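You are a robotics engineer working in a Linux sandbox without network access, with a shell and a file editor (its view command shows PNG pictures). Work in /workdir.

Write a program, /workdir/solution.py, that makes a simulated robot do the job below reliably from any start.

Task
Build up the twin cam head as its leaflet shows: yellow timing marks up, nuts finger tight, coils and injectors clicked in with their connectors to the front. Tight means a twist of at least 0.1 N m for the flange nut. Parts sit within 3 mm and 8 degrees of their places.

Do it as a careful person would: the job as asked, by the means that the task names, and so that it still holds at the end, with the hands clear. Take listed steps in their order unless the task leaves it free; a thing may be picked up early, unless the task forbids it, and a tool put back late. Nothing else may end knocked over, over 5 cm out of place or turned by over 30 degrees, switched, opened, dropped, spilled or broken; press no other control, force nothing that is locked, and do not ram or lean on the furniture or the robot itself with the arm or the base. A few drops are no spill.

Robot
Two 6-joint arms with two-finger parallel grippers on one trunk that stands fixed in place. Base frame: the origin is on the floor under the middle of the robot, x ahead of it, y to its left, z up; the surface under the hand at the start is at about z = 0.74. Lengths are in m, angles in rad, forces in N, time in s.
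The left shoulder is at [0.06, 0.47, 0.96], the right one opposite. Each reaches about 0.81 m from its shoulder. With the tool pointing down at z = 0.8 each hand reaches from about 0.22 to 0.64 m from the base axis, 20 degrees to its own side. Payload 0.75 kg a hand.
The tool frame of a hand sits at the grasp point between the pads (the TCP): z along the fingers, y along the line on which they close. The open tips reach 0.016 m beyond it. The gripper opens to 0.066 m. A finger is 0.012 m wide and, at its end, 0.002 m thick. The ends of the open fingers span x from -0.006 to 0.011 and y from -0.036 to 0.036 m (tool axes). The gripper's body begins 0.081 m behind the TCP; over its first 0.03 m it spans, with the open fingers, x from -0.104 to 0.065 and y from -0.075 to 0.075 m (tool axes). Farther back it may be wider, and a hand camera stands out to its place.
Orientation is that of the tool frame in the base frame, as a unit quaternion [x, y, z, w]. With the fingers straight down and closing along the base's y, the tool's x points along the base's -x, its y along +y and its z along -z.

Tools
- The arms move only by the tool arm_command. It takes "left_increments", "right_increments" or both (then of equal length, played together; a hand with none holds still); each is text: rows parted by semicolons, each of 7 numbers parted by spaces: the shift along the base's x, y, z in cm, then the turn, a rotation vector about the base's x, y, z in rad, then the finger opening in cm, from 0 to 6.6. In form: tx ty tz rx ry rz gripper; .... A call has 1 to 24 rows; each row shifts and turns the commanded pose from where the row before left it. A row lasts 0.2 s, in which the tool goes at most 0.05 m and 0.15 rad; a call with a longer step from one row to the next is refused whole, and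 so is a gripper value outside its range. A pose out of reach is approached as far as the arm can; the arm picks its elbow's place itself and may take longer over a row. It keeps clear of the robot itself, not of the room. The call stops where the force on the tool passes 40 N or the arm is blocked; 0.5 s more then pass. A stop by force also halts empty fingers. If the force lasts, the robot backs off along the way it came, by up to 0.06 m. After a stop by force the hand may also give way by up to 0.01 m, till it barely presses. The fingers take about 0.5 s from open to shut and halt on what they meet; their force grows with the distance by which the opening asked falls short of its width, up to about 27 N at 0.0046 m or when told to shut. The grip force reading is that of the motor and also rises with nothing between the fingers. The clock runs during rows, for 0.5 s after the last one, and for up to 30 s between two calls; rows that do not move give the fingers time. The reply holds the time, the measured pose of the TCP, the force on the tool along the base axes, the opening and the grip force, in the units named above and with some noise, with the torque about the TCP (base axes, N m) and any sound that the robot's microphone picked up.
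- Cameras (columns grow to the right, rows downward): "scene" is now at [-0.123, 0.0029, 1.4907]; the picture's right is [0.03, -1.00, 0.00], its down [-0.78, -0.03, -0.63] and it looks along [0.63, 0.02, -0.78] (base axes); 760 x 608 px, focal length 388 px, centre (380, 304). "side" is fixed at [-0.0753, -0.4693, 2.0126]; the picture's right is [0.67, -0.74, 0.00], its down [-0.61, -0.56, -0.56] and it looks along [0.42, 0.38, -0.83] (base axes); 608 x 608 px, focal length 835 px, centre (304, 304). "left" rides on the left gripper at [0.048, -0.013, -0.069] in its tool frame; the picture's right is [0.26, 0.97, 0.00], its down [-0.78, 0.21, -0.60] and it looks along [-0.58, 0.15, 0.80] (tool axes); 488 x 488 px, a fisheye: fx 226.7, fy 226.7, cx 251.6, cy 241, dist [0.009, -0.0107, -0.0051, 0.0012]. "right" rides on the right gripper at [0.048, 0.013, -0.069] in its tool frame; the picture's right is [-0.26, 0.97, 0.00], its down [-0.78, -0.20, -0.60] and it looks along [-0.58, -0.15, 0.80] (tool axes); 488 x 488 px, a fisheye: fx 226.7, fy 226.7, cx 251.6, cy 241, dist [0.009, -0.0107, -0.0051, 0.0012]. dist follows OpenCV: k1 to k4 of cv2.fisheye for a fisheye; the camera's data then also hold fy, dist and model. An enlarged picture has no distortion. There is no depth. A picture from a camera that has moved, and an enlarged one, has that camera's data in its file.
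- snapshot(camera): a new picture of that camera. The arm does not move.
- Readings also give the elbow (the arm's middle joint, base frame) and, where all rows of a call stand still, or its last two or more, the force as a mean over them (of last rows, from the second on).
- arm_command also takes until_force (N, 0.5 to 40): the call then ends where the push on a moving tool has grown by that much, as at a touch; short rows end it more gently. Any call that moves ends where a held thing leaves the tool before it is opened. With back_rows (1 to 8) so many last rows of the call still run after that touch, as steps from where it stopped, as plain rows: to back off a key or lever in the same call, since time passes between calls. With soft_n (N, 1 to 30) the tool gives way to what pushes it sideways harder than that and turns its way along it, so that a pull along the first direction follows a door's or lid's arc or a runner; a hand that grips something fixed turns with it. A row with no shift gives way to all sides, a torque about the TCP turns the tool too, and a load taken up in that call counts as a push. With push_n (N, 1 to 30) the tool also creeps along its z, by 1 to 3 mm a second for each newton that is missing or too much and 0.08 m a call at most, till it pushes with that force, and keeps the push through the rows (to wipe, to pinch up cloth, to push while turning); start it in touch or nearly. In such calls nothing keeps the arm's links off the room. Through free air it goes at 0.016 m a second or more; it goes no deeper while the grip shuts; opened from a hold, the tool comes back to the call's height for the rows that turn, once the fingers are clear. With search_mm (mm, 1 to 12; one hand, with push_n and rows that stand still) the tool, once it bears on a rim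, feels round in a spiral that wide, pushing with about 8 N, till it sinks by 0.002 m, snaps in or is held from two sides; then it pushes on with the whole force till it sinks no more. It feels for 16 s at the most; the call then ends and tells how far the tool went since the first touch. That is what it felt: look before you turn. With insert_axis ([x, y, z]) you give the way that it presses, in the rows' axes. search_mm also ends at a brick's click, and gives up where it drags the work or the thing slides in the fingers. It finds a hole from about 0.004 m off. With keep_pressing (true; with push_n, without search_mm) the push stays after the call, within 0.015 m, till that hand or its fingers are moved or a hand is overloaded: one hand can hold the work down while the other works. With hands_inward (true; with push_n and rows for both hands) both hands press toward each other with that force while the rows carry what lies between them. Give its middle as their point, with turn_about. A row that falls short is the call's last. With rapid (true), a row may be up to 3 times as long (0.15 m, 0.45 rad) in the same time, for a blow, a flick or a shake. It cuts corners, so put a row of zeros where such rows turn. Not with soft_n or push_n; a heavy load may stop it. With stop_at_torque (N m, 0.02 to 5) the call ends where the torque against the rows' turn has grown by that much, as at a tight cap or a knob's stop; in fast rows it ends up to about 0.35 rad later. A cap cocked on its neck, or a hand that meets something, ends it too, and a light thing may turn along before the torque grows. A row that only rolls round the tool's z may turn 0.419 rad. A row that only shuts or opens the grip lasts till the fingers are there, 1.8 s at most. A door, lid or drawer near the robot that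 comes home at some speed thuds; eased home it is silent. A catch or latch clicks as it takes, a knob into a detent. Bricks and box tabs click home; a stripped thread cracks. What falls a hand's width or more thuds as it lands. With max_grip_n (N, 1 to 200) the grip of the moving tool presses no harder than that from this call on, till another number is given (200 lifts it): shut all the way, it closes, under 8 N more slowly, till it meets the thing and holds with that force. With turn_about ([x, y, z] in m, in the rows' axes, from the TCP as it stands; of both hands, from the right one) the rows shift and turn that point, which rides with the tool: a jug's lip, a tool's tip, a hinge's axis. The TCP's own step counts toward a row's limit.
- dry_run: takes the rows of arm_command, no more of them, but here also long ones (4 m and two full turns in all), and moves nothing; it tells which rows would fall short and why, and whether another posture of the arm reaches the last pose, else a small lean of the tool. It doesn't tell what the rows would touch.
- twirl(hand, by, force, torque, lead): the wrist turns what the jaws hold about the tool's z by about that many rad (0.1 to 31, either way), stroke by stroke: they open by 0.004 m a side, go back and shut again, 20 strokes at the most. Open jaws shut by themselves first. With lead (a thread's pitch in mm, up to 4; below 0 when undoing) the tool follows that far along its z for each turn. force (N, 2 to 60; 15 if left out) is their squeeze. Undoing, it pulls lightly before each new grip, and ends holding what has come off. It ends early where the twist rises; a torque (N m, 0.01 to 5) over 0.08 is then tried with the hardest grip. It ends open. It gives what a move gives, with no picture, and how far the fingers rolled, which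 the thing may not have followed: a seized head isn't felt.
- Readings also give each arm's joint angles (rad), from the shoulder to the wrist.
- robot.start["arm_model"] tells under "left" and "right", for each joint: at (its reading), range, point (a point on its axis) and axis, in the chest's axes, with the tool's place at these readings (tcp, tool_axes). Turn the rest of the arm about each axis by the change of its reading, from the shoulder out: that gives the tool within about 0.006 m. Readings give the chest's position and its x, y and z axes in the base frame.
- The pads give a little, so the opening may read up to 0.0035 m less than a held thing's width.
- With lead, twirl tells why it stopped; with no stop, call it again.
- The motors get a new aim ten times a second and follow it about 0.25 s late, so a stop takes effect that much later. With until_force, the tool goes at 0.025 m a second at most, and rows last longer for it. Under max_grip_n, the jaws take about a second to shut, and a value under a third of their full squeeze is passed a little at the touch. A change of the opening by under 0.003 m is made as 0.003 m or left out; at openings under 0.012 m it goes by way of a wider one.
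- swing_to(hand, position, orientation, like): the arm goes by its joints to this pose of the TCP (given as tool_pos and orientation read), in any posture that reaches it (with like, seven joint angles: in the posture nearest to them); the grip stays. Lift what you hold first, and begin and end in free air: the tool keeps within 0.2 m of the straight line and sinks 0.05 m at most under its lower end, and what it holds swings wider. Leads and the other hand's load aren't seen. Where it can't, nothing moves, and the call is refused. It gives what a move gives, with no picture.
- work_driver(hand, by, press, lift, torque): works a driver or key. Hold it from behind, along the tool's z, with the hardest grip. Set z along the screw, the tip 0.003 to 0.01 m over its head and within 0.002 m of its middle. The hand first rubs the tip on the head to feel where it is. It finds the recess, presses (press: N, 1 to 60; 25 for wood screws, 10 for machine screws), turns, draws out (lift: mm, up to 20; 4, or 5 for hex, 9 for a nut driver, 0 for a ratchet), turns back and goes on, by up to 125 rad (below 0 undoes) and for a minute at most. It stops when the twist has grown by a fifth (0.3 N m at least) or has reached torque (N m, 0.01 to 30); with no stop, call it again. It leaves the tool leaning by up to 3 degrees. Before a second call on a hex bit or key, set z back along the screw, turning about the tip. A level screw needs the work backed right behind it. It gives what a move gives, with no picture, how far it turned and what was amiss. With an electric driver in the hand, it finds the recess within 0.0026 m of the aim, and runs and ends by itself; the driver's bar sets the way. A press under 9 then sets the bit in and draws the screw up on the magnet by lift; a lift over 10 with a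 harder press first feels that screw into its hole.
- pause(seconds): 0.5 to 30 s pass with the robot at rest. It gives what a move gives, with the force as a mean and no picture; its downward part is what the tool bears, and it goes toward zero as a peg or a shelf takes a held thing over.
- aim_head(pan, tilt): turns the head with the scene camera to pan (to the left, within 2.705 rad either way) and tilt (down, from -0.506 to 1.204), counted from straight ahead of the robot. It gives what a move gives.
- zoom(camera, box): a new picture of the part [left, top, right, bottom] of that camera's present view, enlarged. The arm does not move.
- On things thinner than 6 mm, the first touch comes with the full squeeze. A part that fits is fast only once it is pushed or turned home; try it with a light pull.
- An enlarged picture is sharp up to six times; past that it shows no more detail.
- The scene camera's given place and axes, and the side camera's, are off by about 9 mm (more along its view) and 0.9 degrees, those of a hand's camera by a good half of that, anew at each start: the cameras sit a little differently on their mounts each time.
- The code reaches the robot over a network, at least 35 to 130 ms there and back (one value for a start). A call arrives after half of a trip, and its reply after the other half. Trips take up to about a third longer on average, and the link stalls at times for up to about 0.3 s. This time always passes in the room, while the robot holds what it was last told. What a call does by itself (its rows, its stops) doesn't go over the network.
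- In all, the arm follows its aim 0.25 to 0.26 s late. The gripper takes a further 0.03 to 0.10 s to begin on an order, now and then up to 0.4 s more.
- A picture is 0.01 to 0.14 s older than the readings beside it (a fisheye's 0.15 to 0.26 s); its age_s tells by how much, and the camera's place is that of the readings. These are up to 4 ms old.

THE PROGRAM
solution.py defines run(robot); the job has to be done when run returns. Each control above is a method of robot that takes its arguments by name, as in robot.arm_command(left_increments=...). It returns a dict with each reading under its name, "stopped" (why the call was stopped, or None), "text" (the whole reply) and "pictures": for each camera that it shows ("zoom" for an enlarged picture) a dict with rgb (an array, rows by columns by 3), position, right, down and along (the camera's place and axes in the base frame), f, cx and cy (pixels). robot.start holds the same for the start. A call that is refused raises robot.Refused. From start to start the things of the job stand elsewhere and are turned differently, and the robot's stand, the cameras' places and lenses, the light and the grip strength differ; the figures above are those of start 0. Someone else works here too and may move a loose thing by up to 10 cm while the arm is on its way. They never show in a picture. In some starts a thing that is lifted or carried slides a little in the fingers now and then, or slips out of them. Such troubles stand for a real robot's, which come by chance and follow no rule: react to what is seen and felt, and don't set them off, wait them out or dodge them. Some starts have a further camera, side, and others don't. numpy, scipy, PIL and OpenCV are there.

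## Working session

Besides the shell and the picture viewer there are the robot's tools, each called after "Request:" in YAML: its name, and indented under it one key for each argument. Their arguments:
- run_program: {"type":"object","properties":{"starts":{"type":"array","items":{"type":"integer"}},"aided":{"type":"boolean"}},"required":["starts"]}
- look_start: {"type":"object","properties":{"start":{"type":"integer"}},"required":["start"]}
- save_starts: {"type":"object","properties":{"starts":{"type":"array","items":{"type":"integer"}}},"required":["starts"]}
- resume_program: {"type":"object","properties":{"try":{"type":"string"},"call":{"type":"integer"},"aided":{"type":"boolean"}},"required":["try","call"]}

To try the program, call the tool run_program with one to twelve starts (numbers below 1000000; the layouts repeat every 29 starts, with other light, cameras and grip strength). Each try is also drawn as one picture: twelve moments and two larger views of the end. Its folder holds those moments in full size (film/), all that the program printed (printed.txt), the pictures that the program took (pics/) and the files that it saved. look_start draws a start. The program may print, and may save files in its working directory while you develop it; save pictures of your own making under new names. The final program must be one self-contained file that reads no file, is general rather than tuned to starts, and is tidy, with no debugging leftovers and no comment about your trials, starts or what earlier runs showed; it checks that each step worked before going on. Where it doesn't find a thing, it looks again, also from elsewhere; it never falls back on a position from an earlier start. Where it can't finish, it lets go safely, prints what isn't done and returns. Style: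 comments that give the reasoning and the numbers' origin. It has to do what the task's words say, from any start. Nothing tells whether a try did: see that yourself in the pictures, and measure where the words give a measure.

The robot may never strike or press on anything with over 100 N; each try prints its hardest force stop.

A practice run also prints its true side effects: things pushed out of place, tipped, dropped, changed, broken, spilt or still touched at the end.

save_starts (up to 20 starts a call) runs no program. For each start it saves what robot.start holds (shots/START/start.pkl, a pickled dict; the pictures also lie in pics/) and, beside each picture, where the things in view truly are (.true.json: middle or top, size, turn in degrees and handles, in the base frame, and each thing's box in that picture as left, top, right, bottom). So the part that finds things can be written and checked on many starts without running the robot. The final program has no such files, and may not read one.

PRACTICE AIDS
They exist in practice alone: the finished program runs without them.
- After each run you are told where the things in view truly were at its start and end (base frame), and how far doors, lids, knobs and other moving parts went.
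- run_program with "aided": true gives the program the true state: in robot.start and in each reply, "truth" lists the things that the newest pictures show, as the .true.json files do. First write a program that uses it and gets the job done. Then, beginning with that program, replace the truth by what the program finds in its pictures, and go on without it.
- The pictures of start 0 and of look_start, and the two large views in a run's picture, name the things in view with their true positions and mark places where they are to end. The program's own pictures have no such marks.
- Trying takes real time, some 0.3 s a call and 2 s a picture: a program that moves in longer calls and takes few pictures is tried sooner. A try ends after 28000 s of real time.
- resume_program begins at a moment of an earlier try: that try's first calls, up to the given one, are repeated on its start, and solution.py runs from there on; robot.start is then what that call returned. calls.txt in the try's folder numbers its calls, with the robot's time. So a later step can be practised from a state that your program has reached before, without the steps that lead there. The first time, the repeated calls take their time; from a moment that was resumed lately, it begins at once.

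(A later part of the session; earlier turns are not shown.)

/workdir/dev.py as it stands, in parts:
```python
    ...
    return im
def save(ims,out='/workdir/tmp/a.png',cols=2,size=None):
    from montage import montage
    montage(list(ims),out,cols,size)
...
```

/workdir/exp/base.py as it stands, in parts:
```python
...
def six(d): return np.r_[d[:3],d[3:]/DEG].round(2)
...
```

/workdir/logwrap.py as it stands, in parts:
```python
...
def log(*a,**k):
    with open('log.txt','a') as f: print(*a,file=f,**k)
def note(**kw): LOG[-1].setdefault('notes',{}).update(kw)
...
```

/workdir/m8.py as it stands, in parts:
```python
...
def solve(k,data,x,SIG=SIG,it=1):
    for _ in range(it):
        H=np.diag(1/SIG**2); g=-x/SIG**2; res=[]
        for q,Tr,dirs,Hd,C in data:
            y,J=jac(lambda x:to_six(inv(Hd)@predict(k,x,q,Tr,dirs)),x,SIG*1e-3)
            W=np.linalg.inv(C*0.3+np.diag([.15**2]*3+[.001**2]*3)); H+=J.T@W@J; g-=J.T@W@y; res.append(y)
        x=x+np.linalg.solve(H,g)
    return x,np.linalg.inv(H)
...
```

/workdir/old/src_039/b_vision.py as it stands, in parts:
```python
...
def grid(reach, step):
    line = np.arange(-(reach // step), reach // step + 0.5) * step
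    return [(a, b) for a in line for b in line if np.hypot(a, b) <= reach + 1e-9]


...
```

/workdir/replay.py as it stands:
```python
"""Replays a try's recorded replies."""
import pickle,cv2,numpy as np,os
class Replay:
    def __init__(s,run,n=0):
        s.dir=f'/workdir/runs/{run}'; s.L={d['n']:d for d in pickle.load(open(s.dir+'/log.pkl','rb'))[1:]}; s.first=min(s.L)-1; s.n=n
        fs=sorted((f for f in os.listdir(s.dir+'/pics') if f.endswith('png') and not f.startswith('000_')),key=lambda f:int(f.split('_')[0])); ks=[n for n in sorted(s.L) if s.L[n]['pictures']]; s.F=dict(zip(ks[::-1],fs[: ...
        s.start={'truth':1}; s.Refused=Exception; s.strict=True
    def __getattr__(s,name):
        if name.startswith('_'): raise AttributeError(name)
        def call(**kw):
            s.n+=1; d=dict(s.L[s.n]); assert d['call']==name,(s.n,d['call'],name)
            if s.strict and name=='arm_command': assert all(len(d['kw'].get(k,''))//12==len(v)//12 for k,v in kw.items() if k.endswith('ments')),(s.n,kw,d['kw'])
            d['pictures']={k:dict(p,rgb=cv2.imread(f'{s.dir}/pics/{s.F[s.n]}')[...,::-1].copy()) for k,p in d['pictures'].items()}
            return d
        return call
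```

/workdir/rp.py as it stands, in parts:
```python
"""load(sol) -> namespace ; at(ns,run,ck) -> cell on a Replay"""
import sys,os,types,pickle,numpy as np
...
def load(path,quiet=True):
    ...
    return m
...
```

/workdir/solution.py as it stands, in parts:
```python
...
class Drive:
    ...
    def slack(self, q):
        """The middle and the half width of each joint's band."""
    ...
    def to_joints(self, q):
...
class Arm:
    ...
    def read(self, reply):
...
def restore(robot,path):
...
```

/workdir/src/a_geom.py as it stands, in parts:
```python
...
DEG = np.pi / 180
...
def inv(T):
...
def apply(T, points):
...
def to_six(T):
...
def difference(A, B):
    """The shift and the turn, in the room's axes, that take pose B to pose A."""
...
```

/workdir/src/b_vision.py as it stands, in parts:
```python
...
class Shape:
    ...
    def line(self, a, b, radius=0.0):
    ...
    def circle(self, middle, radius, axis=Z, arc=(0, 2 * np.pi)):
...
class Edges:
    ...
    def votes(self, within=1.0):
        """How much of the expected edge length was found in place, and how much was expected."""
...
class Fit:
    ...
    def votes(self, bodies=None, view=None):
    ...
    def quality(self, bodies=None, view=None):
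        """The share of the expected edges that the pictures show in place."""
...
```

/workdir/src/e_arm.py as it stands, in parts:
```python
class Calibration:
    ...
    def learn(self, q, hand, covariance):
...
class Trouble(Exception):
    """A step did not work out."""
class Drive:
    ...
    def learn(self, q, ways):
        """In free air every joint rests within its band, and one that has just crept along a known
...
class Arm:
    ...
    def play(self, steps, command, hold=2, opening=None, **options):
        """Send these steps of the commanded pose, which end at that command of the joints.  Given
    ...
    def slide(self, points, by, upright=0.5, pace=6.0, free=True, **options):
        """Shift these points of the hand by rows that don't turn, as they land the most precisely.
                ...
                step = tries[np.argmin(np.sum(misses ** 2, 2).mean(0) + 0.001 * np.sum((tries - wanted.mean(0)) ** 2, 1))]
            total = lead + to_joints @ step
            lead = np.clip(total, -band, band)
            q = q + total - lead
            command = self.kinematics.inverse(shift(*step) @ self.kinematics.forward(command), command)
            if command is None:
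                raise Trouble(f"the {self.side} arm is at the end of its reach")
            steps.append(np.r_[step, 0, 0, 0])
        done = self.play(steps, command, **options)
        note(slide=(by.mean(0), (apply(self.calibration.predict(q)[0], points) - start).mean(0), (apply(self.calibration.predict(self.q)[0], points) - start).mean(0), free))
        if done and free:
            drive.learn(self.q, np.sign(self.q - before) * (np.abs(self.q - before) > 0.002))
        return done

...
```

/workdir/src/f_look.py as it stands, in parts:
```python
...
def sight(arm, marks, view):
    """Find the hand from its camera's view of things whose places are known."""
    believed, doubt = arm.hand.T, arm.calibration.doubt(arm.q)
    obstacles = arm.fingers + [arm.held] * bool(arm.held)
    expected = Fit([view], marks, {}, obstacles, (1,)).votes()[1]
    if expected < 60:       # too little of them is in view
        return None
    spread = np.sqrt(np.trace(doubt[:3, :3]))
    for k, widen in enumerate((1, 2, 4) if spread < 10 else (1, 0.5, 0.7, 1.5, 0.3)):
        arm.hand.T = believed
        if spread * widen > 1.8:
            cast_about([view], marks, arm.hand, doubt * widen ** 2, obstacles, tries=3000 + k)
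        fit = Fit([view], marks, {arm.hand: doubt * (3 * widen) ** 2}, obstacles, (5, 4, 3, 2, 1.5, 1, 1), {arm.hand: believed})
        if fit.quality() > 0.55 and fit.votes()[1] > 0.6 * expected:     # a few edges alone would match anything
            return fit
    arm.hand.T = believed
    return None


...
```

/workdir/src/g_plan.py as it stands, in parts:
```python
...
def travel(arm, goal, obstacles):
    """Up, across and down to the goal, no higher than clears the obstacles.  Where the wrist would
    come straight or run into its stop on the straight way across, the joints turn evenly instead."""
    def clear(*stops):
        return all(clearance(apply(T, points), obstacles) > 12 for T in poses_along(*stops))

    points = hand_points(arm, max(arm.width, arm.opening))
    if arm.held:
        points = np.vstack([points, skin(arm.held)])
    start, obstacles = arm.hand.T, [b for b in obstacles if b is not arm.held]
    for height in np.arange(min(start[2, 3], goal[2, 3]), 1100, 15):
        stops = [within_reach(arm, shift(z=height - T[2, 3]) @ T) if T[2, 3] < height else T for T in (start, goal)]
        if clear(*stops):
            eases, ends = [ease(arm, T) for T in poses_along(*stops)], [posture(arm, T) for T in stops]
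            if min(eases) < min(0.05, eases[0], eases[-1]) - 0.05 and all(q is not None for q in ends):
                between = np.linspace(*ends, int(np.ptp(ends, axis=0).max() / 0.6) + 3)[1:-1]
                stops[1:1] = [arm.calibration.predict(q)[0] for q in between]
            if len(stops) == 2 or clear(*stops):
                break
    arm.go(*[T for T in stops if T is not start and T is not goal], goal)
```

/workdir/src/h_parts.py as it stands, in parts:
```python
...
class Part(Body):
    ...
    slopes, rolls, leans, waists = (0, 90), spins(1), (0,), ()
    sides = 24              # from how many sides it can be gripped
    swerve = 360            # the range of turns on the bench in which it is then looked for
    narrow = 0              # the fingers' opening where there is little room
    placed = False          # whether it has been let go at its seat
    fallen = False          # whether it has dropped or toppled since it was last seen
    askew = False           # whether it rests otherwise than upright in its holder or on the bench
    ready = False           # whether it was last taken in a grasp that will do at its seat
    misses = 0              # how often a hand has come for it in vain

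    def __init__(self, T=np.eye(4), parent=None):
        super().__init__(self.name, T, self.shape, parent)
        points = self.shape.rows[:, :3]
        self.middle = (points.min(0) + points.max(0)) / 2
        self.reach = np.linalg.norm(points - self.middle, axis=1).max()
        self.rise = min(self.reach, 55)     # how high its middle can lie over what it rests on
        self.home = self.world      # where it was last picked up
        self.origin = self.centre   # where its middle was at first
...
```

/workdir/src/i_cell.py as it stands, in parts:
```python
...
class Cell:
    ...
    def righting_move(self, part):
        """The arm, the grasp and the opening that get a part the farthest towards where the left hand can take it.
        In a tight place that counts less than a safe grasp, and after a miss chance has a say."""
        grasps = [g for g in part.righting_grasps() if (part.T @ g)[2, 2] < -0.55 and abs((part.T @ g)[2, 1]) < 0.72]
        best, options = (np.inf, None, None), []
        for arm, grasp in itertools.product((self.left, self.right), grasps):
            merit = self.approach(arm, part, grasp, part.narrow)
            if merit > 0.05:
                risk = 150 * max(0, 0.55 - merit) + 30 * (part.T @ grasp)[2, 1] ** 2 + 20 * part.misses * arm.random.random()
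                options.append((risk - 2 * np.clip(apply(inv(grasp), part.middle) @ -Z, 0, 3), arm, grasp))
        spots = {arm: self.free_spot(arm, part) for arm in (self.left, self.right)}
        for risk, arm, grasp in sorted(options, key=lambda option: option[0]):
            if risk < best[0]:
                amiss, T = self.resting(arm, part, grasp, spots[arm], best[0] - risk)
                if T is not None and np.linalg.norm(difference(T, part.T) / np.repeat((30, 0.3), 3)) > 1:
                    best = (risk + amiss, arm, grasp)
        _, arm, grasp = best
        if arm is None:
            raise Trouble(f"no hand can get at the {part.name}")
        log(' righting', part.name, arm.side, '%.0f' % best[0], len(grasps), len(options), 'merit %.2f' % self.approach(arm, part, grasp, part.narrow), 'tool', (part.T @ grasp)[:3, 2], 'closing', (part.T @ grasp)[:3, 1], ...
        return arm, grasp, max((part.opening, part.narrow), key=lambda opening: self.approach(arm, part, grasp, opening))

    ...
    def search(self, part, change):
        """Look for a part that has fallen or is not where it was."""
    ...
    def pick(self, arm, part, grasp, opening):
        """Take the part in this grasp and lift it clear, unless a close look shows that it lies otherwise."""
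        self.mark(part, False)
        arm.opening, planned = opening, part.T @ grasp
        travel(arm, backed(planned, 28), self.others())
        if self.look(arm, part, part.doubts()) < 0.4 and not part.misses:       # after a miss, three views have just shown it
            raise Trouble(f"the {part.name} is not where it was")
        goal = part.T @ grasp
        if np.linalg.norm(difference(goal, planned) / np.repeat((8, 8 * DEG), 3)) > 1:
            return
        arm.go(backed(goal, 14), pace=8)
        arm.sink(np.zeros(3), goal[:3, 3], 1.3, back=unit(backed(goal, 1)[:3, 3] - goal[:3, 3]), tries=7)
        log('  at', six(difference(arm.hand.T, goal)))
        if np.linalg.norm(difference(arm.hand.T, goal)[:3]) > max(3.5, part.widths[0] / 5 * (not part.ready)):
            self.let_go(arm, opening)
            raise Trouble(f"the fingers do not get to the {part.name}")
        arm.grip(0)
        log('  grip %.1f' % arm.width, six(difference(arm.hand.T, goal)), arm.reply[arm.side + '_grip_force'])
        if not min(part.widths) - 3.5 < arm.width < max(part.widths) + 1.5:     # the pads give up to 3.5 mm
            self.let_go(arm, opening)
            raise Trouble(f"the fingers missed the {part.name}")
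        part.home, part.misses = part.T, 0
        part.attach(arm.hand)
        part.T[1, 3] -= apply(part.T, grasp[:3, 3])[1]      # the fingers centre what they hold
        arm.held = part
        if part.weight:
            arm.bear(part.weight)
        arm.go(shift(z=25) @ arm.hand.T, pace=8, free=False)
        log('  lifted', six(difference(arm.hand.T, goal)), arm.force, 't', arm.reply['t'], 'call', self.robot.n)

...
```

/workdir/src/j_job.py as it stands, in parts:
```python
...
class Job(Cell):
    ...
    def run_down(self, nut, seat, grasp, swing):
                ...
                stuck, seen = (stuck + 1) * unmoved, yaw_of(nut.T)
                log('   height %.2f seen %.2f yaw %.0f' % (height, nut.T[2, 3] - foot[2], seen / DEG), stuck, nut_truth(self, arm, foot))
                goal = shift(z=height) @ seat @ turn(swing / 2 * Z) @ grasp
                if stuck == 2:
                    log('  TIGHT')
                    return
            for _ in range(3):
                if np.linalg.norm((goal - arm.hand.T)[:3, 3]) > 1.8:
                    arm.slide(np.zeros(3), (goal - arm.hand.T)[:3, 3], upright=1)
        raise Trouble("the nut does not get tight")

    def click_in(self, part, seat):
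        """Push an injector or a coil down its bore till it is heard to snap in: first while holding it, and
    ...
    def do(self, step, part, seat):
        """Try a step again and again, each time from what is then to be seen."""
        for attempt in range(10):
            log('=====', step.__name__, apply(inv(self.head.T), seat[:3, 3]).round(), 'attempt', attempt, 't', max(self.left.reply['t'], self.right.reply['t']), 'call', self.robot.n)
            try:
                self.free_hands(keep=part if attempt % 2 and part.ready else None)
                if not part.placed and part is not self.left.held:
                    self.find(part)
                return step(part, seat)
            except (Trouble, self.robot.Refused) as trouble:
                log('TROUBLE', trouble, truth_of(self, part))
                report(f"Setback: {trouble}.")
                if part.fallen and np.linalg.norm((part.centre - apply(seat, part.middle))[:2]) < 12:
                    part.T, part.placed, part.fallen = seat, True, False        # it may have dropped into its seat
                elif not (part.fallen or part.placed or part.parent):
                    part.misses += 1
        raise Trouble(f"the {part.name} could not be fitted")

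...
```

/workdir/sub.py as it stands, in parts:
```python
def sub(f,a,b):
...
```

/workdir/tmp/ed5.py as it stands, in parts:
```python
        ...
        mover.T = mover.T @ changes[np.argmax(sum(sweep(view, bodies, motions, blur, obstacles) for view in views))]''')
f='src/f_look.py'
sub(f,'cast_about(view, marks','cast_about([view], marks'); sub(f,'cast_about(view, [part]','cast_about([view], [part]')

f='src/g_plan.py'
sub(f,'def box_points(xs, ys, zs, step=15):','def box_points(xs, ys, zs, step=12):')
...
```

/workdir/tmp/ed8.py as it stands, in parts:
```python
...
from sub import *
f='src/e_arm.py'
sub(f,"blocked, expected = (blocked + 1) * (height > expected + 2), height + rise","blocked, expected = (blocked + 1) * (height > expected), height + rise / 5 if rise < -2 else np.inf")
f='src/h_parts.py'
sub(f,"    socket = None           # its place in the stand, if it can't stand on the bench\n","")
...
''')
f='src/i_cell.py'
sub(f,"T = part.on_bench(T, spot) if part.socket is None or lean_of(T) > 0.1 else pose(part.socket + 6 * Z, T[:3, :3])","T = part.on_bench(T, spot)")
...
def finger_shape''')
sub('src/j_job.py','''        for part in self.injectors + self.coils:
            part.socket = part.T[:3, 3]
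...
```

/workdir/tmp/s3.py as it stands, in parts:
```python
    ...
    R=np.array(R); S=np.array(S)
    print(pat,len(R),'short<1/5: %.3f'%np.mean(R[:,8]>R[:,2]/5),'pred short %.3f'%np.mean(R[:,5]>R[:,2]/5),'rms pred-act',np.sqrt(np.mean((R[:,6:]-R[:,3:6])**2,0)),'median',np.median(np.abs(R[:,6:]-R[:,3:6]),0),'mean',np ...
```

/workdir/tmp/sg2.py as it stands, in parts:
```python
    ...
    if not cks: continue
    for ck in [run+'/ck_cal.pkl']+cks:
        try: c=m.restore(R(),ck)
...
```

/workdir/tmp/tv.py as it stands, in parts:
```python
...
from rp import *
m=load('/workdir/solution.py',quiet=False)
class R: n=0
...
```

```bash
cd /workdir && cp -r src old/src_065 && python3 - <<'EOF'
from sub import *
sub('src/g_plan.py',"min(eases) < min(0.05, eases[0], eases[-1]) - 0.05","min(eases) < min(0.35, eases[0], eases[-1]) - 0.05")
sub('src/f_look.py',"enumerate((1, 2, 4) if spread < 10","enumerate((1, 3) if spread < 10")
sub('src/f_look.py',"""        if fit.quality() > 0.55 and fit.votes()[1] > 0.6 * expected:     # a few edges alone would match anything
            return fit
""","""        # A few far edges would match almost anywhere: the less likely the pose, the more of them must speak for it.
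        (found, shown), miss = fit.votes(), to_six(inv(believed) @ arm.hand.T)
        surprise = miss @ np.linalg.solve(doubt + fit.covariance[arm.hand], miss)
        if fit.quality() > 0.55 and shown > 0.6 * expected: log('   sighted', arm.side, k, '%.2f found %.0f surprise %.0f' % (fit.quality(), found, surprise), six(miss), 'REFUSED' * bool(surprise >= 0.3 * found))
        if fit.quality() > 0.55 and shown > 0.6 * expected and surprise < 0.3 * found:
            return fit
""")
sub('src/i_cell.py',"""In a tight place that counts less than a safe grasp, and after a miss chance has a say.\"\"\"""","""In a tight place that counts less than a safe grasp, and after a miss it tries one that is unlike that.\"\"\"""")
sub('src/i_cell.py',"""                risk = 150 * max(0, 0.55 - merit) + 30 * (part.T @ grasp)[2, 1] ** 2 + 20 * part.misses * arm.random.random()
""","""                risk = 150 * max(0, 0.55 - merit) + 30 * (part.T @ grasp)[2, 1] ** 2
                risk += sum(40 / (1 + np.sum((difference(part.T @ grasp, T) / np.repeat((20, 0.3), 3)) ** 2)) for T in part.tried)
""")
sub('src/i_cell.py',"""        arm.opening, planned = opening, part.T @ grasp
""","""        arm.opening, planned = opening, part.T @ grasp
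        part.tried += (planned,)
""")
sub('src/i_cell.py',"""np.repeat((8, 8 * DEG), 3)) > 1:
            return
""","""np.repeat((8, 8 * DEG), 3)) > 1:
            part.tried = part.tried[:-1]
            return
""")
sub('src/i_cell.py',"part.home, part.misses = part.T, 0","part.home, part.misses, part.tried = part.T, 0, ()")
sub('src/h_parts.py',"""    misses = 0              # how often a hand has come for it in vain
""","""    misses, tried = 0, ()   # how often a hand has come for it in vain, and in which poses
""")
EOF
sed -n 1,5p sub.py; grep -n "def ease" -A10 src/g_plan.py
```

```text
def sub(f,a,b):
    s=open(f).read(); assert s.count(a)==1,(f,a,s.count(a)); open(f,'w').write(s.replace(a,b))
def between(f,a,b,new):
    s=open(f).read(); i=s.index(a); j=s.index(b,i) if b else len(s); open(f,'w').write(s[:i]+new+s[j:])
60:def ease(arm, hand):
61-    """How comfortably the arm reaches a pose: 1 well, 0 barely, less not at all.  A stretched elbow
62-    and a straight wrist both blow up the scatter of the commands, and the robot keeps the wrist
63-    (215 mm behind the fingertips) out of the 170 mm in front of its trunk."""
64-    q = posture(arm, hand)
65-    if q is None:
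66-        return -1.0
67-    return min((q[2] - 0.35) / 0.45, (q[4] - 0.15) / 0.35, (2.3 - abs(q[3])) / 0.5, (2.85 - abs(q[5])) / 0.4,
68-               (arm.kinematics.high[1] - 0.05 - q[1]) / 0.1, (apply(hand, -215 * Z)[0] - 175) / 30, 1.0)
69-
70-
```

```bash
cd /workdir && python3 - <<'EOF'
from sub import *
sub('src/g_plan.py',"""and the robot keeps the wrist
    (215 mm behind the fingertips) out of the 170 mm in front of its trunk.\"\"\"""","""and the robot keeps the wrist
    (215 mm behind the fingertips) and the fingers' rail out of the 170 mm in front of its trunk.\"\"\"""")
sub('src/g_plan.py',"""    return min((q[2] - 0.35)""","""    nearest = apply(hand, [(0, 0, -215), (0, -65, -115), (0, 65, -115)])[:, 0].min()
    return min((q[2] - 0.35)""")
sub('src/g_plan.py',"(apply(hand, -215 * Z)[0] - 175) / 30","(nearest - 175) / 30")
sub('src/j_job.py',"for attempt in range(10):","for attempt in range(14):")
EOF
sed -n 720,765p runs/065_start93/log.txt | cut -c1-190; echo; sed -n 455,510p runs/065_start89/log.txt | cut -c1-190
```

```text
   guess 0 0.59
   guess 1 0.57
  [v091]  look nut marks None part 0.62 0.63 [ 0.31 -0.35 -0.17 -0.    0.    0.55] hand [0. 0. 0. 0. 0. 0.]
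  at [-0.8   0.26  0.53 -0.24  0.5   0.31]
  grip 12.2 [-0.4   0.4   0.32 -0.29  0.61  0.34] 33.5
  lifted [-1.48  0.67 24.56 -0.2   0.78  0.31] [ 3.9  2.1 -4.1] t 1612.4 call 911
 put down nut 0 [340.    0.  739.8] lean 0 tool [ 0.01 -0.01 -1.  ]
   guess 0 0.69
   guess 1 0.64
  [v092]  look nut marks None part 0.68 0.71 [ 0.09 -0.08  0.71  0.04  0.25  0.44] hand [0. 0. 0. 0. 0. 0.]
   lower [ 0.1  -0.94  2.13 -0.46 -0.17  0.16] 3.0
   lower [ 0.69  0.25  0.96 -0.   -0.41  0.14] 3.7
   lower [ 1.26  1.25  1.09  0.26 -0.54  0.13] 7.1
   seam [823.8 261.4] [ 63.8 261.4] 919.7 919.7 [760 608]
   changed nut [341.26   1.25 746.3 ] 1.00
  [v093]  spot nut 0.72 [-0.27  0.16  0.   -0.    0.01  0.21]
 grasp nut left merit 0.69 tool [ 0.67  0.   -0.74] [4.47 0.   7.18]
 grasp nut left merit 0.69 tool [ 0.67  0.   -0.74] [4.47 0.   7.18]
   guess 0 0.11
   guess 1 0.39
  [v094]  look nut marks 0.63 part 0.39 0.42 [11.72  8.74  0.74 -0.14 -0.35 -1.35] hand [-0.05  0.07 -0.13  0.04 -0.01 -0.03]
TROUBLE the nut is not where it was ('v095', array([350.,   2., 747.]), [(array([335.,   0., 746.]), 0, 0.0), (array([525.,  30., 875.]), 0, -86.0)])
===== fit_nut [ 70.  95. 136.] attempt 1 t 1642.3 call 932
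   seam [823.8 261.4] [ 63.8 261.4] 919.7 919.7 [760 608]
   changed nut [355.48   3.21 747.04] 0.37
== checkpoint case936 call 936
   [site946]   trials 0.63 0.34 0.38 0.31 0.49 0.28 0.36 0.33
  [v096]   site [336.01   0.65 754.  ] 22 -> 0.63 [339.46  -0.21 747.92] lean 2
  FOUND nut 0.63 False [339.46  -0.21 746.3 ] z [0. 0. 1.] ('v097', array([334.,  -1., 746.]), [(array([335.,   0., 746.]), 0, 0.0), (array([525.,  30., 875.]), 0, -86.0)])
 strokes (np.float64(0.9414999999999999), 42) 105.0
 grasp nut left merit inf tool [ 0.67  0.   -0.74] [4.47 0.   7.18]
 grasp nut left merit 0.68 tool [ 0.67  0.   -0.74] [4.47 0.   7.18]
 grasp nut left merit 0.68 tool [ 0.67  0.   -0.74] [4.47 0.   7.18]
   guess 0 0.14
   guess 1 0.39
  [v098]  look nut marks 0.64 part 0.41 0.44 [11.72 11.58  1.3  -0.08 -0.29 -1.34] hand [-0.    0.07 -0.49  0.07 -0.1  -0.03]
 grasp nut left merit 0.72 tool [ 0.67  0.   -0.74] [4.47 0.   7.18]
 grasp nut left merit 0.72 tool [ 0.67  0.   -0.74] [4.47 0.   7.18]
   guess 0 0.35
   guess 1 0.39
  [v099]  look nut marks 0.67 part 0.35 0.34 [ 1.34  1.7   0.11 -0.    0.02  0.38] hand [-0.04 -0.02 -0.41  0.02 -0.13 -0.01]
  at [ 0.63 -1.04  3.98 -0.1   0.4   1.01]
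TROUBLE the fingers do not get to the nut ('v100', array([351.,   4., 748.]), [(array([335.,   0., 746.]), 0, 0.0), (array([525.,  30., 875.]), 0, -86.0)])
===== fit_nut [ 70.  95. 136.] attempt 2 t 1693.0 call 967
   seam [823.8 261.4] [ 63.8 261.4] 919.7 919.7 [760 608]
   changed nut [357.45   4.59 747.72] 0.26

   guess 0 0.73
  [v056]  look nut marks 0.69 part 0.75 0.78 [-0.1   0.07  0.5  -0.02 -0.   -0.24] hand [-0.1  -0.25  0.02  0.06 -0.1  -0.1 ]
   height 6.32 seen 6.62 yaw -58 0 (array([-0.,  0., 13.]), 0, 30.0)
  stroke 45 w 12.2 h 6.1 t 1035.0 back [0.47 0.51 0.19]
  stroke 45 w 12.2 h 5.9 t 1041.0 back [-1.4  -0.64  0.39]
  stroke 45 w 12.2 h 5.7 t 1047.0 back [-1.09 -0.63 -0.21]
  stroke 45 w 12.2 h 5.5 t 1052.8 back [ 0.76  1.42 -0.75]
  stroke 45 w 12.2 h 5.3 t 1058.6 back [-1.08 -0.77 -1.37]
  stroke 45 w 12.2 h 5.1 t 1065.8 back [-0.69 -0.09  0.77]
  stroke 45 w 12.2 h 4.9 t 1071.8 back [-0.11 -1.05 -0.34]
   guess 0 0.77
  [v057]  look nut marks 0.72 part 0.78 0.76 [-0.16  0.11  0.32 -0.03 -0.01  1.79] hand [-0.08 -0.21 -0.01  0.11 -0.13  0.  ]
   height 4.89 seen 5.19 yaw -56 0 (array([-0.,  0., 12.]), 0, -27.0)
  stroke 45 w 12.2 h 4.7 t 1079.5 back [0.36 0.83 0.23]
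  stroke 45 w 12.2 h 4.5 t 1085.5 back [ 1.29  0.89 -0.4 ]
  stroke 45 w 12.2 h 4.3 t 1091.5 back [-0.24 -0.63 -1.07]
  stroke 45 w 12.2 h 4.1 t 1097.5 back [-0.08  0.32  0.12]
  stroke 45 w 12.2 h 3.8 t 1103.5 back [-0.36 -0.64 -1.01]
  stroke 45 w 12.2 h 3.6 t 1109.5 back [-0.05 -0.65 -0.09]
   guess 0 0.75
  [v058]  look nut marks 0.71 part 0.68 0.70 [ 0.02  0.12  0.27 -0.   -0.04 -0.02] hand [-0.07 -0.17 -0.    0.08 -0.09  0.01]
   height 3.61 seen 3.91 yaw -58 0 (array([-0.,  0., 10.]), 0, -28.0)
  stroke 45 w 12.2 h 3.4 t 1117.3 back [-0.42  1.87 -0.58]
  stroke 45 w 12.2 h 3.2 t 1126.8 back [ -2.06  -1.42 -19.75]
TROUBLE the fingers missed the nut ('v059', array([665.,  30., 878.]), [(array([665.,  30., 878.]), 0, 170.0), (array([ 509., -202.,  746.]), 0, -104.0)])
===== fit_nut [ 70. -95. 136.] attempt 1 t 1141.6 call 658
 strokes (np.float64(0.6315716017736108), 54) 45.0
   guess 0 0.82
  [v060]  look nut marks 0.67 part 0.82 0.77 [ 0.12 -0.18  0.33  0.06 -0.02 19.55] hand [ 0.02  0.03  0.04 -0.03 -0.02  0.01]
  stroke 45 w 14.1 h 3.3 t 1159.0 back [-0.94 -0.53  0.34]
   guess 0 0.62
   guess 1 0.70
  [v061]  look nut marks 0.62 part 0.72 0.74 [  0.19  -0.21   0.04   0.05  -0.06 -26.14] hand [-0.1  -0.04 -0.   -0.01 -0.01 -0.05]
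   height 3.06 seen 3.36 yaw -84 0 (array([-0.,  0., 10.]), 0, 125.0)
  stroke 45 w 12.2 h 2.9 t 1168.3 back [ 0.2  -1.25  0.33]
  stroke 45 w 12.2 h 2.6 t 1174.3 back [-1.13 -0.81  0.28]
  stroke 45 w 12.2 h 2.4 t 1180.3 back [0.84 0.18 0.22]
  stroke 45 w 12.2 h 2.2 t 1186.3 back [1.33 0.2  0.67]
  stroke 45 w 12.2 h 2.0 t 1192.3 back [-0.59  0.68 -0.33]
  stroke 45 w 12.2 h 1.8 t 1198.3 back [ 0.91  0.07 -1.52]
  stroke 45 w 12.2 h 1.6 t 1204.3 back [ 0.3   2.81 -0.11]
   guess 0 0.82
  [v062]  look nut marks 0.63 part 0.82 0.77 [-0.01 -0.14  0.43 -0.01 -0.04 -0.47] hand [-0.21 -0.03  0.05 -0.02  0.   -0.05]
   height 1.73 seen 2.03 yaw -59 0 (array([-0.,  0.,  8.]), 0, 90.0)
  stroke 45 w 12.2 h 1.5 t 1213.4 back [-0.73 -2.11  0.83]
  stroke 45 w 12.2 h 1.3 t 1223.1 back [-1.84 -1.82 -0.03]
  stroke 45 w 12.2 h 1.1 t 1230.3 back [-1.4  -1.08  0.4 ]
  stroke 45 w 12.2 h 0.9 t 1238.7 back [ -1.49  -2.48 -17.49]
  stroke 45 w 12.2 h 0.7 t 1249.5 back [  0.68   0.43 -12.1 ]
TROUBLE the fingers missed the nut ('v063', array([665.,  30., 875.]), [(array([665.,  30., 875.]), 0, 154.0), (array([ 509., -202.,  746.]), 0, -104.0)])
===== fit_nut [ 70. -95. 136.] attempt 2 t 1263.7 call 720
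 strokes (np.float64(0.6271812459562729), 54) 45.0
   guess 0 0.87
  [v064]  look nut marks 0.76 part 0.87 0.81 [ 0.2  -0.12  0.12  0.03  0.04  3.51] hand [0.13 0.12 0.09 0.01 0.1  0.08]
  stroke 45 w 12.2 h 0.6 t 1281.0 back [ 0.6  -0.22 -0.73]
  stroke 45 w 13.4 h 0.4 t 1287.0 back [ 0.35 -0.3   0.45]
```

```bash
cd /workdir && python3 - <<'EOF'
import pickle,numpy as np
np.set_printoptions(precision=3,suppress=True,linewidth=200)
L=pickle.load(open('runs/065_start89/log.pkl','rb'))
for d in L:
    if 1108<d.get('t',0)<1136 and d['call']=='arm_command':
        rows=np.array([[float(v) for v in r.split()] for r in d['kw']['left_increments'].split(';')])
        print(d['n'],d['t'],d['left_tool_pos'],d['left_joint angles'],d['left_force'],d['left_gripper_width'],len(rows),rows[:,:6].sum(0),d.get('notes',{}).get('surprise'))
print(L[652]['text'])
EOF
grep -h "back \[" runs/06[2-5]_*/log.txt | python3 -c "
import sys,re,numpy as np
a=np.array([[float(v) for v in re.search(r'back \[(.*?)\]',l).group(1).split()] for l in sys.stdin]); n=np.linalg.norm(a,axis=1); print(len(a),np.histogram(n,[0,1,2,3,4,6,10,30])[0]); print(a[n>4])"
```

```text
639 1109.5 [0.6756, 0.0587, 0.9089] [0.459, 1.082, 0.0, 0.621, 0.873, 0.675, -0.983] [-10.2, 3.2, 1.9] 0.0122 11 [ 0.985  0.79   2.01  -0.047 -0.154 -0.778] None
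640 1112.5 [0.6679, 0.056, 0.8859] [0.679, 1.079, 0.0, 0.614, -0.499, 0.665, 0.785] [-4.7, 4.5, 1.1] 0.0281 11 [-0.971 -0.765 -1.99   0.043  0.157  0.777] (np.float64(0.8764133567983055), 3)
645 1117.3 [0.6755, 0.0579, 0.9099] [0.459, 1.093, 0.0, 0.593, 0.852, 0.696, -0.956] [-12.2, 5.6, 3.0] 0.0122 11 [ 1.007  0.753  2.077 -0.045 -0.154 -0.779] None
646 1120.3 [0.6677, 0.059, 0.8852] [0.675, 1.063, 0.0, 0.648, -0.508, 0.648, 0.798] [-11.8, 11.7, 1.6] 0.0281 11 [-0.981 -0.702 -2.081  0.042  0.157  0.779] (np.float64(7.517940072762497), 4)
647 1121.5 [0.6671, 0.0585, 0.8807] [0.675, 1.066, 0.0, 0.658, -0.511, 0.635, 0.801] [6.1, -4.6, 0.4] 0.0281 3 [ 0.162  0.406 -0.166  0.     0.     0.   ] (np.float64(85.3841646169906), 5)
648 1122.7 [0.6671, 0.0586, 0.8838] [0.675, 1.065, 0.0, 0.651, -0.504, 0.644, 0.798] [-10.7, 8.0, 0.7] 0.0281 3 [ 0.13  -0.006  0.261  0.     0.     0.   ] (np.float64(39.55931936330778), 5)
649 1123.9 [0.6686, 0.0574, 0.8841] [0.675, 1.068, 0.0, 0.649, -0.515, 0.632, 0.806] [-0.4, 0.7, 2.4] 0.0281 3 [-0.108 -0.117 -0.805  0.     0.     0.   ] (np.float64(92.5200279202891), 5)
650 1126.8 [0.6767, 0.0575, 0.9078] [0.459, 1.096, 0.0, 0.599, 0.878, 0.682, -0.998] [-21.6, 13.3, 12.6] 0.0122 11 [ 0.812  0.508  0.64  -0.034 -0.143 -0.781] None
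651 1129.8 [0.6661, 0.0556, 0.8661] [0.679, 1.103, 0.0, 0.628, -0.51, 0.644, 0.791] [-12.2, 10.7, 2.0] 0.0281 11 [-1.06  -0.841 -1.896  0.053  0.157  0.776] (np.float64(4.702483780824339), 3)
652 1131.7 [0.6666, 0.0564, 0.8782] [0.679, 1.1, 0.0, 0.588, -0.482, 0.695, 0.759] [-7.0, 7.3, 0.1] 0.0281 6 [-0.07  -0.135  1.96   0.     0.     0.   ] (np.float64(3.071687811041419), 5)
653 1133.0 [0.6647, 0.0575, 0.8676] [0.677, 1.101, 0.0, 0.613, -0.476, 0.677, 0.752] [7.8, -7.7, -3.5] 0.0281 4 [0.255 0.706 0.123 0.    0.    0.   ] (np.float64(183.8551587904693), 6)
654 1134.8 [0.668, 0.056, 0.8737] [0.677, 1.107, 0.0, 0.592, -0.489, 0.675, 0.768] [-11.8, 9.8, 1.5] 0.0281 6 [-0.123 -0.599 -1.313  0.     0.     0.   ] (np.float64(3.953999155508988), 5)
t: 1131.7
left_tool_pos: [0.6666, 0.0564, 0.8782]
left_orientation: [0.077, 0.906, -0.08, 0.409]
left_force: [-7.0, 7.3, 0.1]
left_mean force: [-8.48, 6.9, -0.28]
left_ft_torque: [-0.05, -0.09, 0.01]
left_gripper_width: 0.0281
left_grip_force: 0.1
left_joint angles: [0.679, 1.1, 0.0, 0.588, -0.482, 0.695, 0.759]
left_elbow: [0.2889, 0.2849, 1.0433]
right_tool_pos: [0.2659, -0.5611, 0.9933]
right_orientation: [0.02, 1.0, 0.01, 0.001]
right_force: [-2.5, 2.4, -1.8]
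right_mean force: [-2.85, 2.27, -2.04]
right_ft_torque: [0.0, 0.03, -0.07]
right_gripper_width: 0.026
right_grip_force: 0.0
right_joint angles: [-0.435, -0.415, 0.0, 2.206, 0.021, 1.356, -0.4]
right_elbow: [0.0001, -0.4419, 1.259]
left joints allow a turn about the tool's z of: [3.665, -2.269]
chest position: [-0.0001, -0.0, 0.9602]
chest axes: [[1.0, 0.0, 0.0], [0.0, 1.0, 0.0], [0.0, 0.0, 1.0]]
head pan, tilt: [0.002, 0.848]
2083 [1077  880  103   12    5    2    4]
[[ -1.57   1.12  -5.8 ]
 [ -0.06  -0.03  -4.25]
 [ -0.17   1.67  -4.27]
 [ -1.53   0.3   -4.52]
 [ -0.67   1.21  -4.84]
 [  0.02   0.62   9.19]
 [ -0.09   1.56 -16.82]
 [ -2.06  -1.42 -19.75]
 [ -1.49  -2.48 -17.49]
 [  0.68   0.43 -12.1 ]
 [ -1.92  -2.1   -3.79]]
```

```bash
cd /workdir && cat > tmp/cr.py <<'EOF'
import sys,pickle,glob,numpy as np
sys.path.insert(0,'/workdir')
from rp import *
m=load('/workdir/solution.py')
class R: n=0
D=[]
for run in sorted(glob.glob('/workdir/runs/06[45]_*')):
    try: L=pickle.load(open(run+'/log.pkl','rb')); c=m.restore(R(),run+'/ck_cal.pkl')
    except Exception: continue
    a=c.left
    for p,d in zip(L,L[1:]):
        n=d.get('notes',{})
        if 'slide' in n and n['slide'][3] and 'left_increments' in d['kw'] and 'surprise' in n and 'left_joint angles' in p:
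            a.read(p); q0=a.q; a.read(d); q1=a.q
            rows=np.array([[float(v) for v in r.split()] for r in d['kw']['left_increments'].split(';')])
            dc=a.drive.to_joints(q0)[:,:3]@rows[:,:3].sum(0)*10
            D.append(np.r_[q1-q0,dc,a.drive.slack(q0)[1],n['surprise'][0],np.linalg.norm(n['slide'][2]-n['slide'][1]),q0[2]])
D=np.array(D); np.save('/workdir/tmp/cr.npy',D); print(len(D),'surprise>40',np.mean(D[:,18]>40),'miss>3',np.mean(D[:,19]>3))
import matplotlib; matplotlib.use('Agg'); import matplotlib.pyplot as plt
f,ax=plt.subplots(1,3,figsize=(16,6))
for j in range(3):
    ax[j].scatter(D[:,6+j]*1000,D[:,j]*1000,c=np.minimum(D[:,18],50),s=6,cmap='jet'); ax[j].set_xlim(-40,40); ax[j].set_ylim(-12,12); ax[j].grid()
plt.tight_layout(); plt.savefig('/workdir/tmp/a.png',dpi=90)
EOF
python3 tmp/cr.py
```

```text
3007 surprise>40 0.018623212504156966 miss>3 0.05520452278017958Traceback (most recent call last):
  File "/workdir/tmp/cr.py", line 19, in <module>
    import matplotlib; matplotlib.use('Agg'); import matplotlib.pyplot as plt
    ^^^^^^^^^^^^^^^^^
ModuleNotFoundError: No module named 'matplotlib'
```

```bash
cd /workdir && python3 - <<'EOF'
import numpy as np,cv2
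D=np.load('tmp/cr.npy'); ims=[]
for j in range(3):
    im=np.full((500,500,3),255,np.uint8)
    for v in (-2,0,2): cv2.line(im,(0,250-v*20),(500,250-v*20),(200,200,200))
    for v in range(-40,41,10): cv2.line(im,(250+v*6,0),(250+v*6,500),(200,200,200) if v else (0,0,0))
    for d in D[np.argsort(D[:,18])]:
        cv2.circle(im,(int(250+d[6+j]*6000),int(250-d[j]*20000)),2 if d[18]>15 else 1,(0,0,255) if d[18]>40 else (0,160,0) if d[18]>15 else (160,60,0),-1)
    ims.append(im)
cv2.imwrite('tmp/a.png',np.hstack(ims))
for lo,hi in ((0,.7),(.7,.85),(.85,1.1),(1.1,1.5),(1.5,3)):
    s=(D[:,20]>lo)&(D[:,20]<=hi); print(lo,hi,s.sum(),'surp',np.mean(D[s,18]>40).round(3),'miss',np.percentile(D[s,19],[50,90,99]).round(1))
EOF
```

```text
0 0.7 290 surp 0.052 miss [ 1.2  3.9 14.2]
0.7 0.85 583 surp 0.009 miss [1.  3.  4.7]
0.85 1.1 473 surp 0.008 miss [0.9 2.1 4.6]
1.1 1.5 828 surp 0.023 miss [0.9 2.2 4.4]
1.5 3 833 surp 0.016 miss [0.8 1.7 4.2]
```

View /workdir/tmp/a.png

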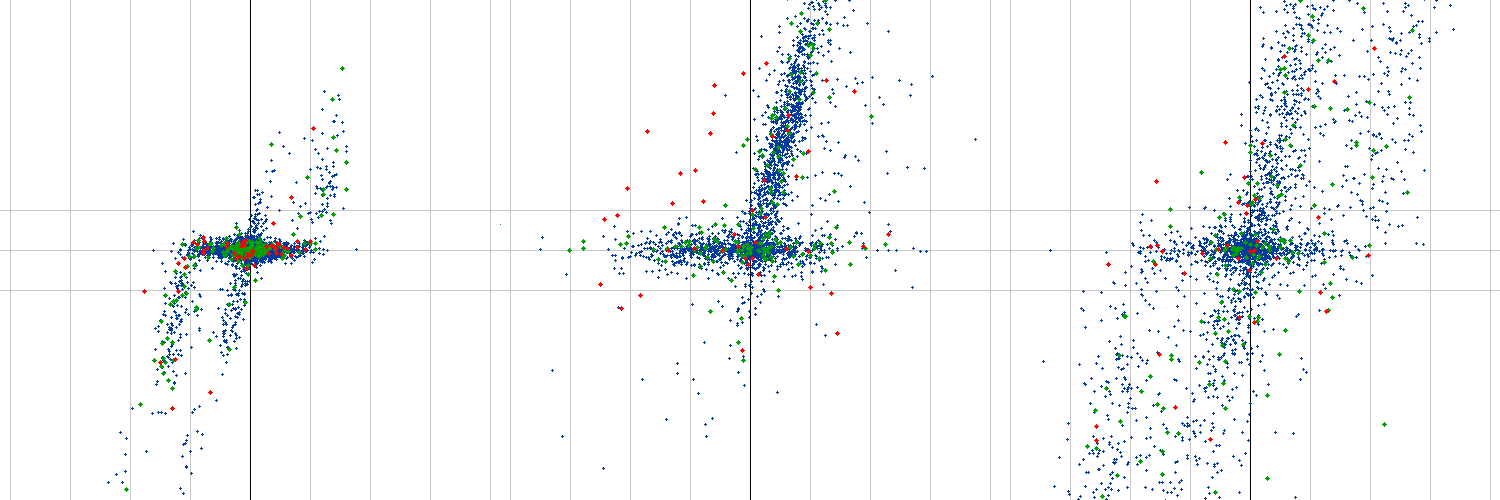

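```bash
cd /workdir && python3 - <<'EOF'
from sub import *
sub('src/e_arm.py',"""        done = self.play(steps, command, **options)
        note(""","""        asked = command - drive.command
        done = self.play(steps, command, **options)
        note(""")
sub('src/e_arm.py',"""        if done and free:
            drive.learn(self.q, np.sign(self.q - before) * (np.abs(self.q - before) > 0.002))
""","""        if done and free:       # the reading of a joint at rest wavers by 0.002 rad, and gives a little to its spring
            drive.learn(self.q, np.sign(asked) * (np.sign(asked) * (self.q - before - 0.08 * asked) > 0.002))
""")
sub('src/j_job.py',"""                    arm.slide(np.zeros(3), (goal - arm.hand.T)[:3, 3], upright=1)
""","""                    arm.slide(np.zeros(3), (goal - arm.hand.T)[:3, 3], upright=1)
            if np.linalg.norm((goal - arm.hand.T)[:3, 3]) > 5:
                raise Trouble("the fingers do not get to the nut")
""")
EOF
cat src/g_survey.py src/g_tumble.py
```

```text
# ---------------------------------------------------------------- finding things on the bench

class Plan:
    """A view redrawn from straight above, on level planes at any height, as a field of edge directions."""

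    def __init__(self, view, middle, reach, step):
        self.view, self.middle, self.step = view, np.array([*middle[:2], 0.0]), step
        self.size = cv2.getOptimalDFTSize(int(2 * reach / step))
        line = (np.arange(self.size) - self.size // 2) * step
        self.points = self.middle + np.dstack([*np.meshgrid(line, line), np.zeros((self.size, self.size))])
        pixel = np.linalg.norm(self.middle + BENCH * Z - view.camera.world[:3, 3]) / view.f
        self.image = cv2.GaussianBlur(view.smooth, (0, 0), max(0.3, 0.35 * step / pixel))
        self.spectra = {}

    def spectrum(self, level):
        if level not in self.spectra:
            pixels = self.view.project(self.points + level * Z)
            field = edge_field(sample(self.image, pixels), 0.9)
            self.spectra[level] = fft2((field[..., 0] + 1j * field[..., 1]) * self.view.contains(pixels))
        return self.spectra[level]

    def scores(self, bodies):
        """How well the bodies, which stand at the plan's middle, show at each of its points.  An edge
        is drawn into the nearest of a few levels, so that perspective holds all over the plan."""
        eye, layer = self.view.camera.world[:3, 3], 6 * self.step
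        edges = [Edges(self.view, body, bodies) for body in bodies]
        points, directions = (np.vstack(part) for part in zip(*[edge_points(e.body, self.view, e.rows) for e in edges]))
        levels = BENCH + layer * np.round((points[:, 2:] - BENCH) / layer)
        flat, ahead = (eye + (p - eye) * (levels - eye[2]) / (p[:, 2:] - eye[2]) for p in (points, points + directions))
        across = (ahead - flat) @ (-1j, 1, 0)
        weights = np.concatenate([e.rows[:, 6] for e in edges]) * across ** 2 / np.maximum(np.abs(across), 1e-6)
        cells = np.round((flat - self.middle)[:, 1::-1] / self.step).astype(int) % self.size
        total = 0
        for level in np.unique(levels):
            stencil, chosen = np.zeros((self.size, self.size), np.complex64), levels[:, 0] == level
            np.add.at(stencil, tuple(cells[chosen].T), weights[chosen])
            total = total + self.spectrum(level) * np.conj(fft2(stencil))
        return ifft2(total).real / np.abs(weights).sum()

    def candidates(self, bodies, rests, count):
        """The likeliest poses of the first body, which the others ride on, with their scores.
        `rests` are the ways that it may stand, as poses on the bench under the origin."""
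        scores = []
        for rest in rests:
            bodies[0].T = shift(*self.middle) @ rest
            scores.append(self.scores(bodies))
        best, which = np.max(scores, 0), np.argmax(scores, 0)
        peaks = np.argwhere(best == cv2.dilate(best, np.ones((7, 7), np.uint8)))
        peaks = sorted(map(tuple, peaks), key=lambda cell: -best[cell])[:count]
        return [(best[cell], shift(*self.points[cell]) @ rests[which[cell]]) for cell in peaks]


def standing(step, period=360, rest=shift(z=BENCH)):
    """A pose on the bench, turned in steps of so many degrees; those that face the robot come first."""
    return [turn(angle * DEG * Z) @ rest for angle in sorted(np.arange(-period / 2, period / 2, step), key=abs)]


def level_doubts(T, across, round, up=0.01, tilt=0.0):
    """The doubts, in its own axes, of a thing at T that mainly slides and turns on the bench."""
    axes, tilt = block_diag(T[:3, :3], T[:3, :3]), max(tilt, 0.002 * up)
    return axes.T @ as_covariance([across, across, up, tilt, tilt, round]) @ axes


def locate(plans, bodies, rests, others, allowed, count=5, up=0.01):
    """Put the first body, which the others ride on, where the plans' views show them best, and tell how well.
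    Places inside or behind other things are passed over."""
    first, views = bodies[0], [plan.view for plan in plans]
    tried, best = [], (0.0, first.T)
    for _, first.T in sorted((c for plan in plans for c in plan.candidates(bodies, rests, 16 * count)), key=lambda c: -c[0]):
        points = skin(first)
        middle = points.mean(0)
        if (len(tried) < count and allowed(middle) and all(np.linalg.norm(middle - p) > 6 for p in tried)
                and not hidden(middle[None], views[0].camera.T[:3, 3], others)[0] and clearance(points, others, 0, bench=False) > -2.5):
            tried.append(middle)
            search = (7, 5, 3, 2, 1.5, 1, 1) if up > 5 else (4, 2.5, 1.5, 1, 1)
            quality = Fit(views, bodies, {first: level_doubts(first.T, max(3, up), 0.1, up)}, others, search).quality()
            best = max(best, (quality, first.T), key=lambda trial: trial[0])
    first.T = best[1]
    return best[0]


class Scene:
    """The head's camera.  Its given place is some mm and a degree off, till the kit has put that right."""

    DOUBTS = [9, 9, 12] + [0.9 * DEG] * 3

    def __init__(self, robot, pan, tilt, higher):
        self.robot = robot
        robot.aim_head(pan=pan, tilt=tilt)
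        picture = robot.snapshot(camera="scene")["pictures"]["scene"]
        self.given = camera_pose(picture)
        self.camera = Body("scene camera", shift(z=higher) @ self.given)
        self.wide = View(picture, self.camera)

    def view(self, middle, reach):
        """An enlarged picture that reaches so far to either side of that point."""
        middle = np.array(middle, float)
        ends = self.wide.project(middle + np.outer((-reach, reach), Y))
        return zoom(self.robot, "scene", self.wide, self.wide.project(middle), np.clip(np.ptp(ends[:, 0]), 110, 600))

    def tiles(self):
        """Three pictures of all the bench that the hands reach, with the points that they are centred on."""
        return [(self.view((520, y, BENCH + 30), 300), (520, y)) for y in (380, 0, -380)]

    def overview(self):
        """All that bench in one view, of two pictures side by side."""
        middle = self.wide.project(np.array((480, 70, BENCH))).round()
        left, right = (zoom(self.robot, "scene", self.wide, middle + (side, 0), 250) for side in (-125, 125))
        log('   seam', left.centre, right.centre, left.f, right.f, left.size)
        return View({"rgb": np.hstack([left.rgb, right.rgb]), "f": left.f, "cx": left.centre[0], "cy": left.centre[1]}, self.camera)

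    def level(self, views, fixtures, bodies):
        """Correct the camera, and the fixtures with it, so that these stand flat on the bench."""
        for fixture in fixtures:
            flat = pose((*fixture.T[:2, 3], BENCH), rot(yaw_of(fixture.T) * Z))
            if len(fixtures) == 1:
                self.camera.T = flat @ inv(fixture.T) @ self.camera.T
            fixture.T = flat
        free = {self.camera: self.DOUBTS} | dict.fromkeys(fixtures, [30, 30, 0, 0, 0, 0.1])
        return Fit(views, bodies, free, doubts=(7, 5, 3, 2, 1.5, 1, 1), ties={self.camera: self.given}).quality()


# ---------------------------------------------------------------- finding what has fallen or been moved

class Change:
    """How strongly edges have come or gone between two overviews.  Grain and soft shadows stay under 20."""

    def __init__(self, earlier, latest):
        fine, coarse = (cv2.GaussianBlur(np.float32(latest.rgb) - earlier.rgb, (0, 0), blur) for blur in (1.05, 3))
        self.view, self.strength = latest, cv2.GaussianBlur(np.linalg.norm(fine - coarse, axis=2), (0, 0), 2)

    def at(self, points):
        return sample(self.strength, self.view.project(points))[..., 0]

    def patches(self):
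        """The middle pixel of each patch of change, and its half width in mm."""
        mask = cv2.morphologyEx((self.strength > 10).astype(np.uint8), cv2.MORPH_CLOSE, np.ones((5, 5)))
        _, labels, boxes, _ = cv2.connectedComponentsWithStats(mask)
        for k, (left, top, width, height, area) in enumerate(boxes):
            if k and area > 90 and self.strength[labels == k].max() > 20:
                corners = np.array([(left, top), (left + width, top + height)])
                yield corners.mean(0), np.ptp(self.view.on_level(corners, BENCH + 30), axis=0).max() / 2


def draw_to(points, eye, heights):
    """The points drawn along their lines of sight to these heights."""
    return eye + (points - eye) * (np.expand_dims(heights, -1) - eye[2]) / (points[..., 2:] - eye[2])


def agreed_poses(views, part, middle, loose, others, count):
    """The poses of a part that all the views together speak for most.  Its middle lies within `loose` of the
    first view's line of sight through that point, up to its own size nearer."""
    step, eyes = np.clip(part.reach / 18, 1.2, 3), [view.camera.T[:3, 3] for view in views]
    views, shape = part.sketch(views)
    plans = [Plan(view, middle, loose + part.reach + part.rise, step) for view in views]
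    level = plans[0].points[np.linalg.norm((plans[0].points - middle)[..., :2], axis=2) < loose] + middle[2] * Z
    spots = np.array([draw_to(level, eyes[0], middle[2] + rise) for rise in np.arange(-9, part.rise + 4, 1.5 * step)])
    gap = np.array([gaps(layer, others, 60) for layer in spots])
    spots = spots[(gap > -2) & (gap < part.rise)]
    cells = [(draw_to(spots, eye, middle[2]) - middle)[:, :2] / step + plans[0].size // 2 for eye in eyes]
    found = []
    for attitude in part.attitudes() if len(spots) else []:
        part.T = shift(*middle) @ attitude @ shift(*-part.middle)
        score = sum(sample(plan.scores([Body("", part.T, shape)]).astype(np.float32), at)[:, 0] for plan, at in zip(plans, cells))
        score *= spots[:, 2] - middle[2] + apply(part.T, part.shape.corners)[:, 2].min() > BENCH - 4
        found.append((score.max(), spots[score.argmax()], attitude))
    chosen = []
    for _, spot, attitude in sorted(found, key=lambda option: -option[0]):
        part.T = shift(*spot) @ attitude @ shift(*-part.middle)
        ends = spot + np.outer((-1, 1), apply(attitude, part.reach * part.axis))
        if len(chosen) < count and all(np.abs(ends - e).max() > 5 + part.reach / 10 for e in chosen) and not part.collides(others):
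            chosen.append(ends)
            yield part.T


Trial = namedtuple("Trial", "quality evidence T")


def recognise(views, part, middle, loose, others):
    """The best pose near this point for a part that may lie any way up.  Its rolls look much alike; the
    evidence grows with the edges' length too, and so tells the side with more to see from the plain one."""
    def fitted(T, search):
        part.T = T
        if search:
            cast_about(views, [part], part, doubts, near, blurs=(6, 4), tries=800)
        fit = Fit(views, [part], {part: 2 * doubts} | dict.fromkeys(cameras, (1, 1, 1, 0, 0, 0)), near, (5, 3, 1.5, 1, 1))
        for camera, place in cameras.items():
            camera.T = place
        # The few edges of a mostly hidden thing are too easily found in anything else, and nothing hangs in the air.
        bare = sum(len(e.rows) for e in fit.edges) / max(sum(len(Edges(view, part, [part]).rows) for view in views), 1)
        quality = fit.quality() * min(1, 0.5 + bare) * (1 if clearance(skin(part), near) < 5 else 0.6) * (not part.collides(near))
        return Trial(quality, quality * fit.votes()[0] * 0.8 ** sum(not part.agrees(view) for view in views), part.T)

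    cameras = {view.camera: view.camera.T for view in views}
    near = [b for b in others if np.linalg.norm(b.T[:3, 3] - middle) < 250 + loose + part.reach]
    doubts = np.r_[1.5, 1.5, 1.5, np.full(3, min(0.1, 2 / part.reach)) + 0.05 * part.axis]
    trials = [fitted(T, True) for T in list(agreed_poses(views, part, middle, loose, near, 8))]
    log('   trials', ' '.join('%.2f' % t.quality for t in trials))
    best = Trial(0, 0, part.T)
    for trial in sorted(trials, key=lambda trial: -trial.quality)[:3]:
        if trial.quality > max(0.35, best.quality - 0.12):
            for T, search in [(trial.T @ S, False) for S in part.rolls[1:]] + [(None, True)]:
                trial = max(trial, fitted(trial.T if T is None else T, search), key=lambda trial: trial.evidence)
            best = max(best, trial, key=lambda trial: trial.quality * trial.evidence)
    return best
```

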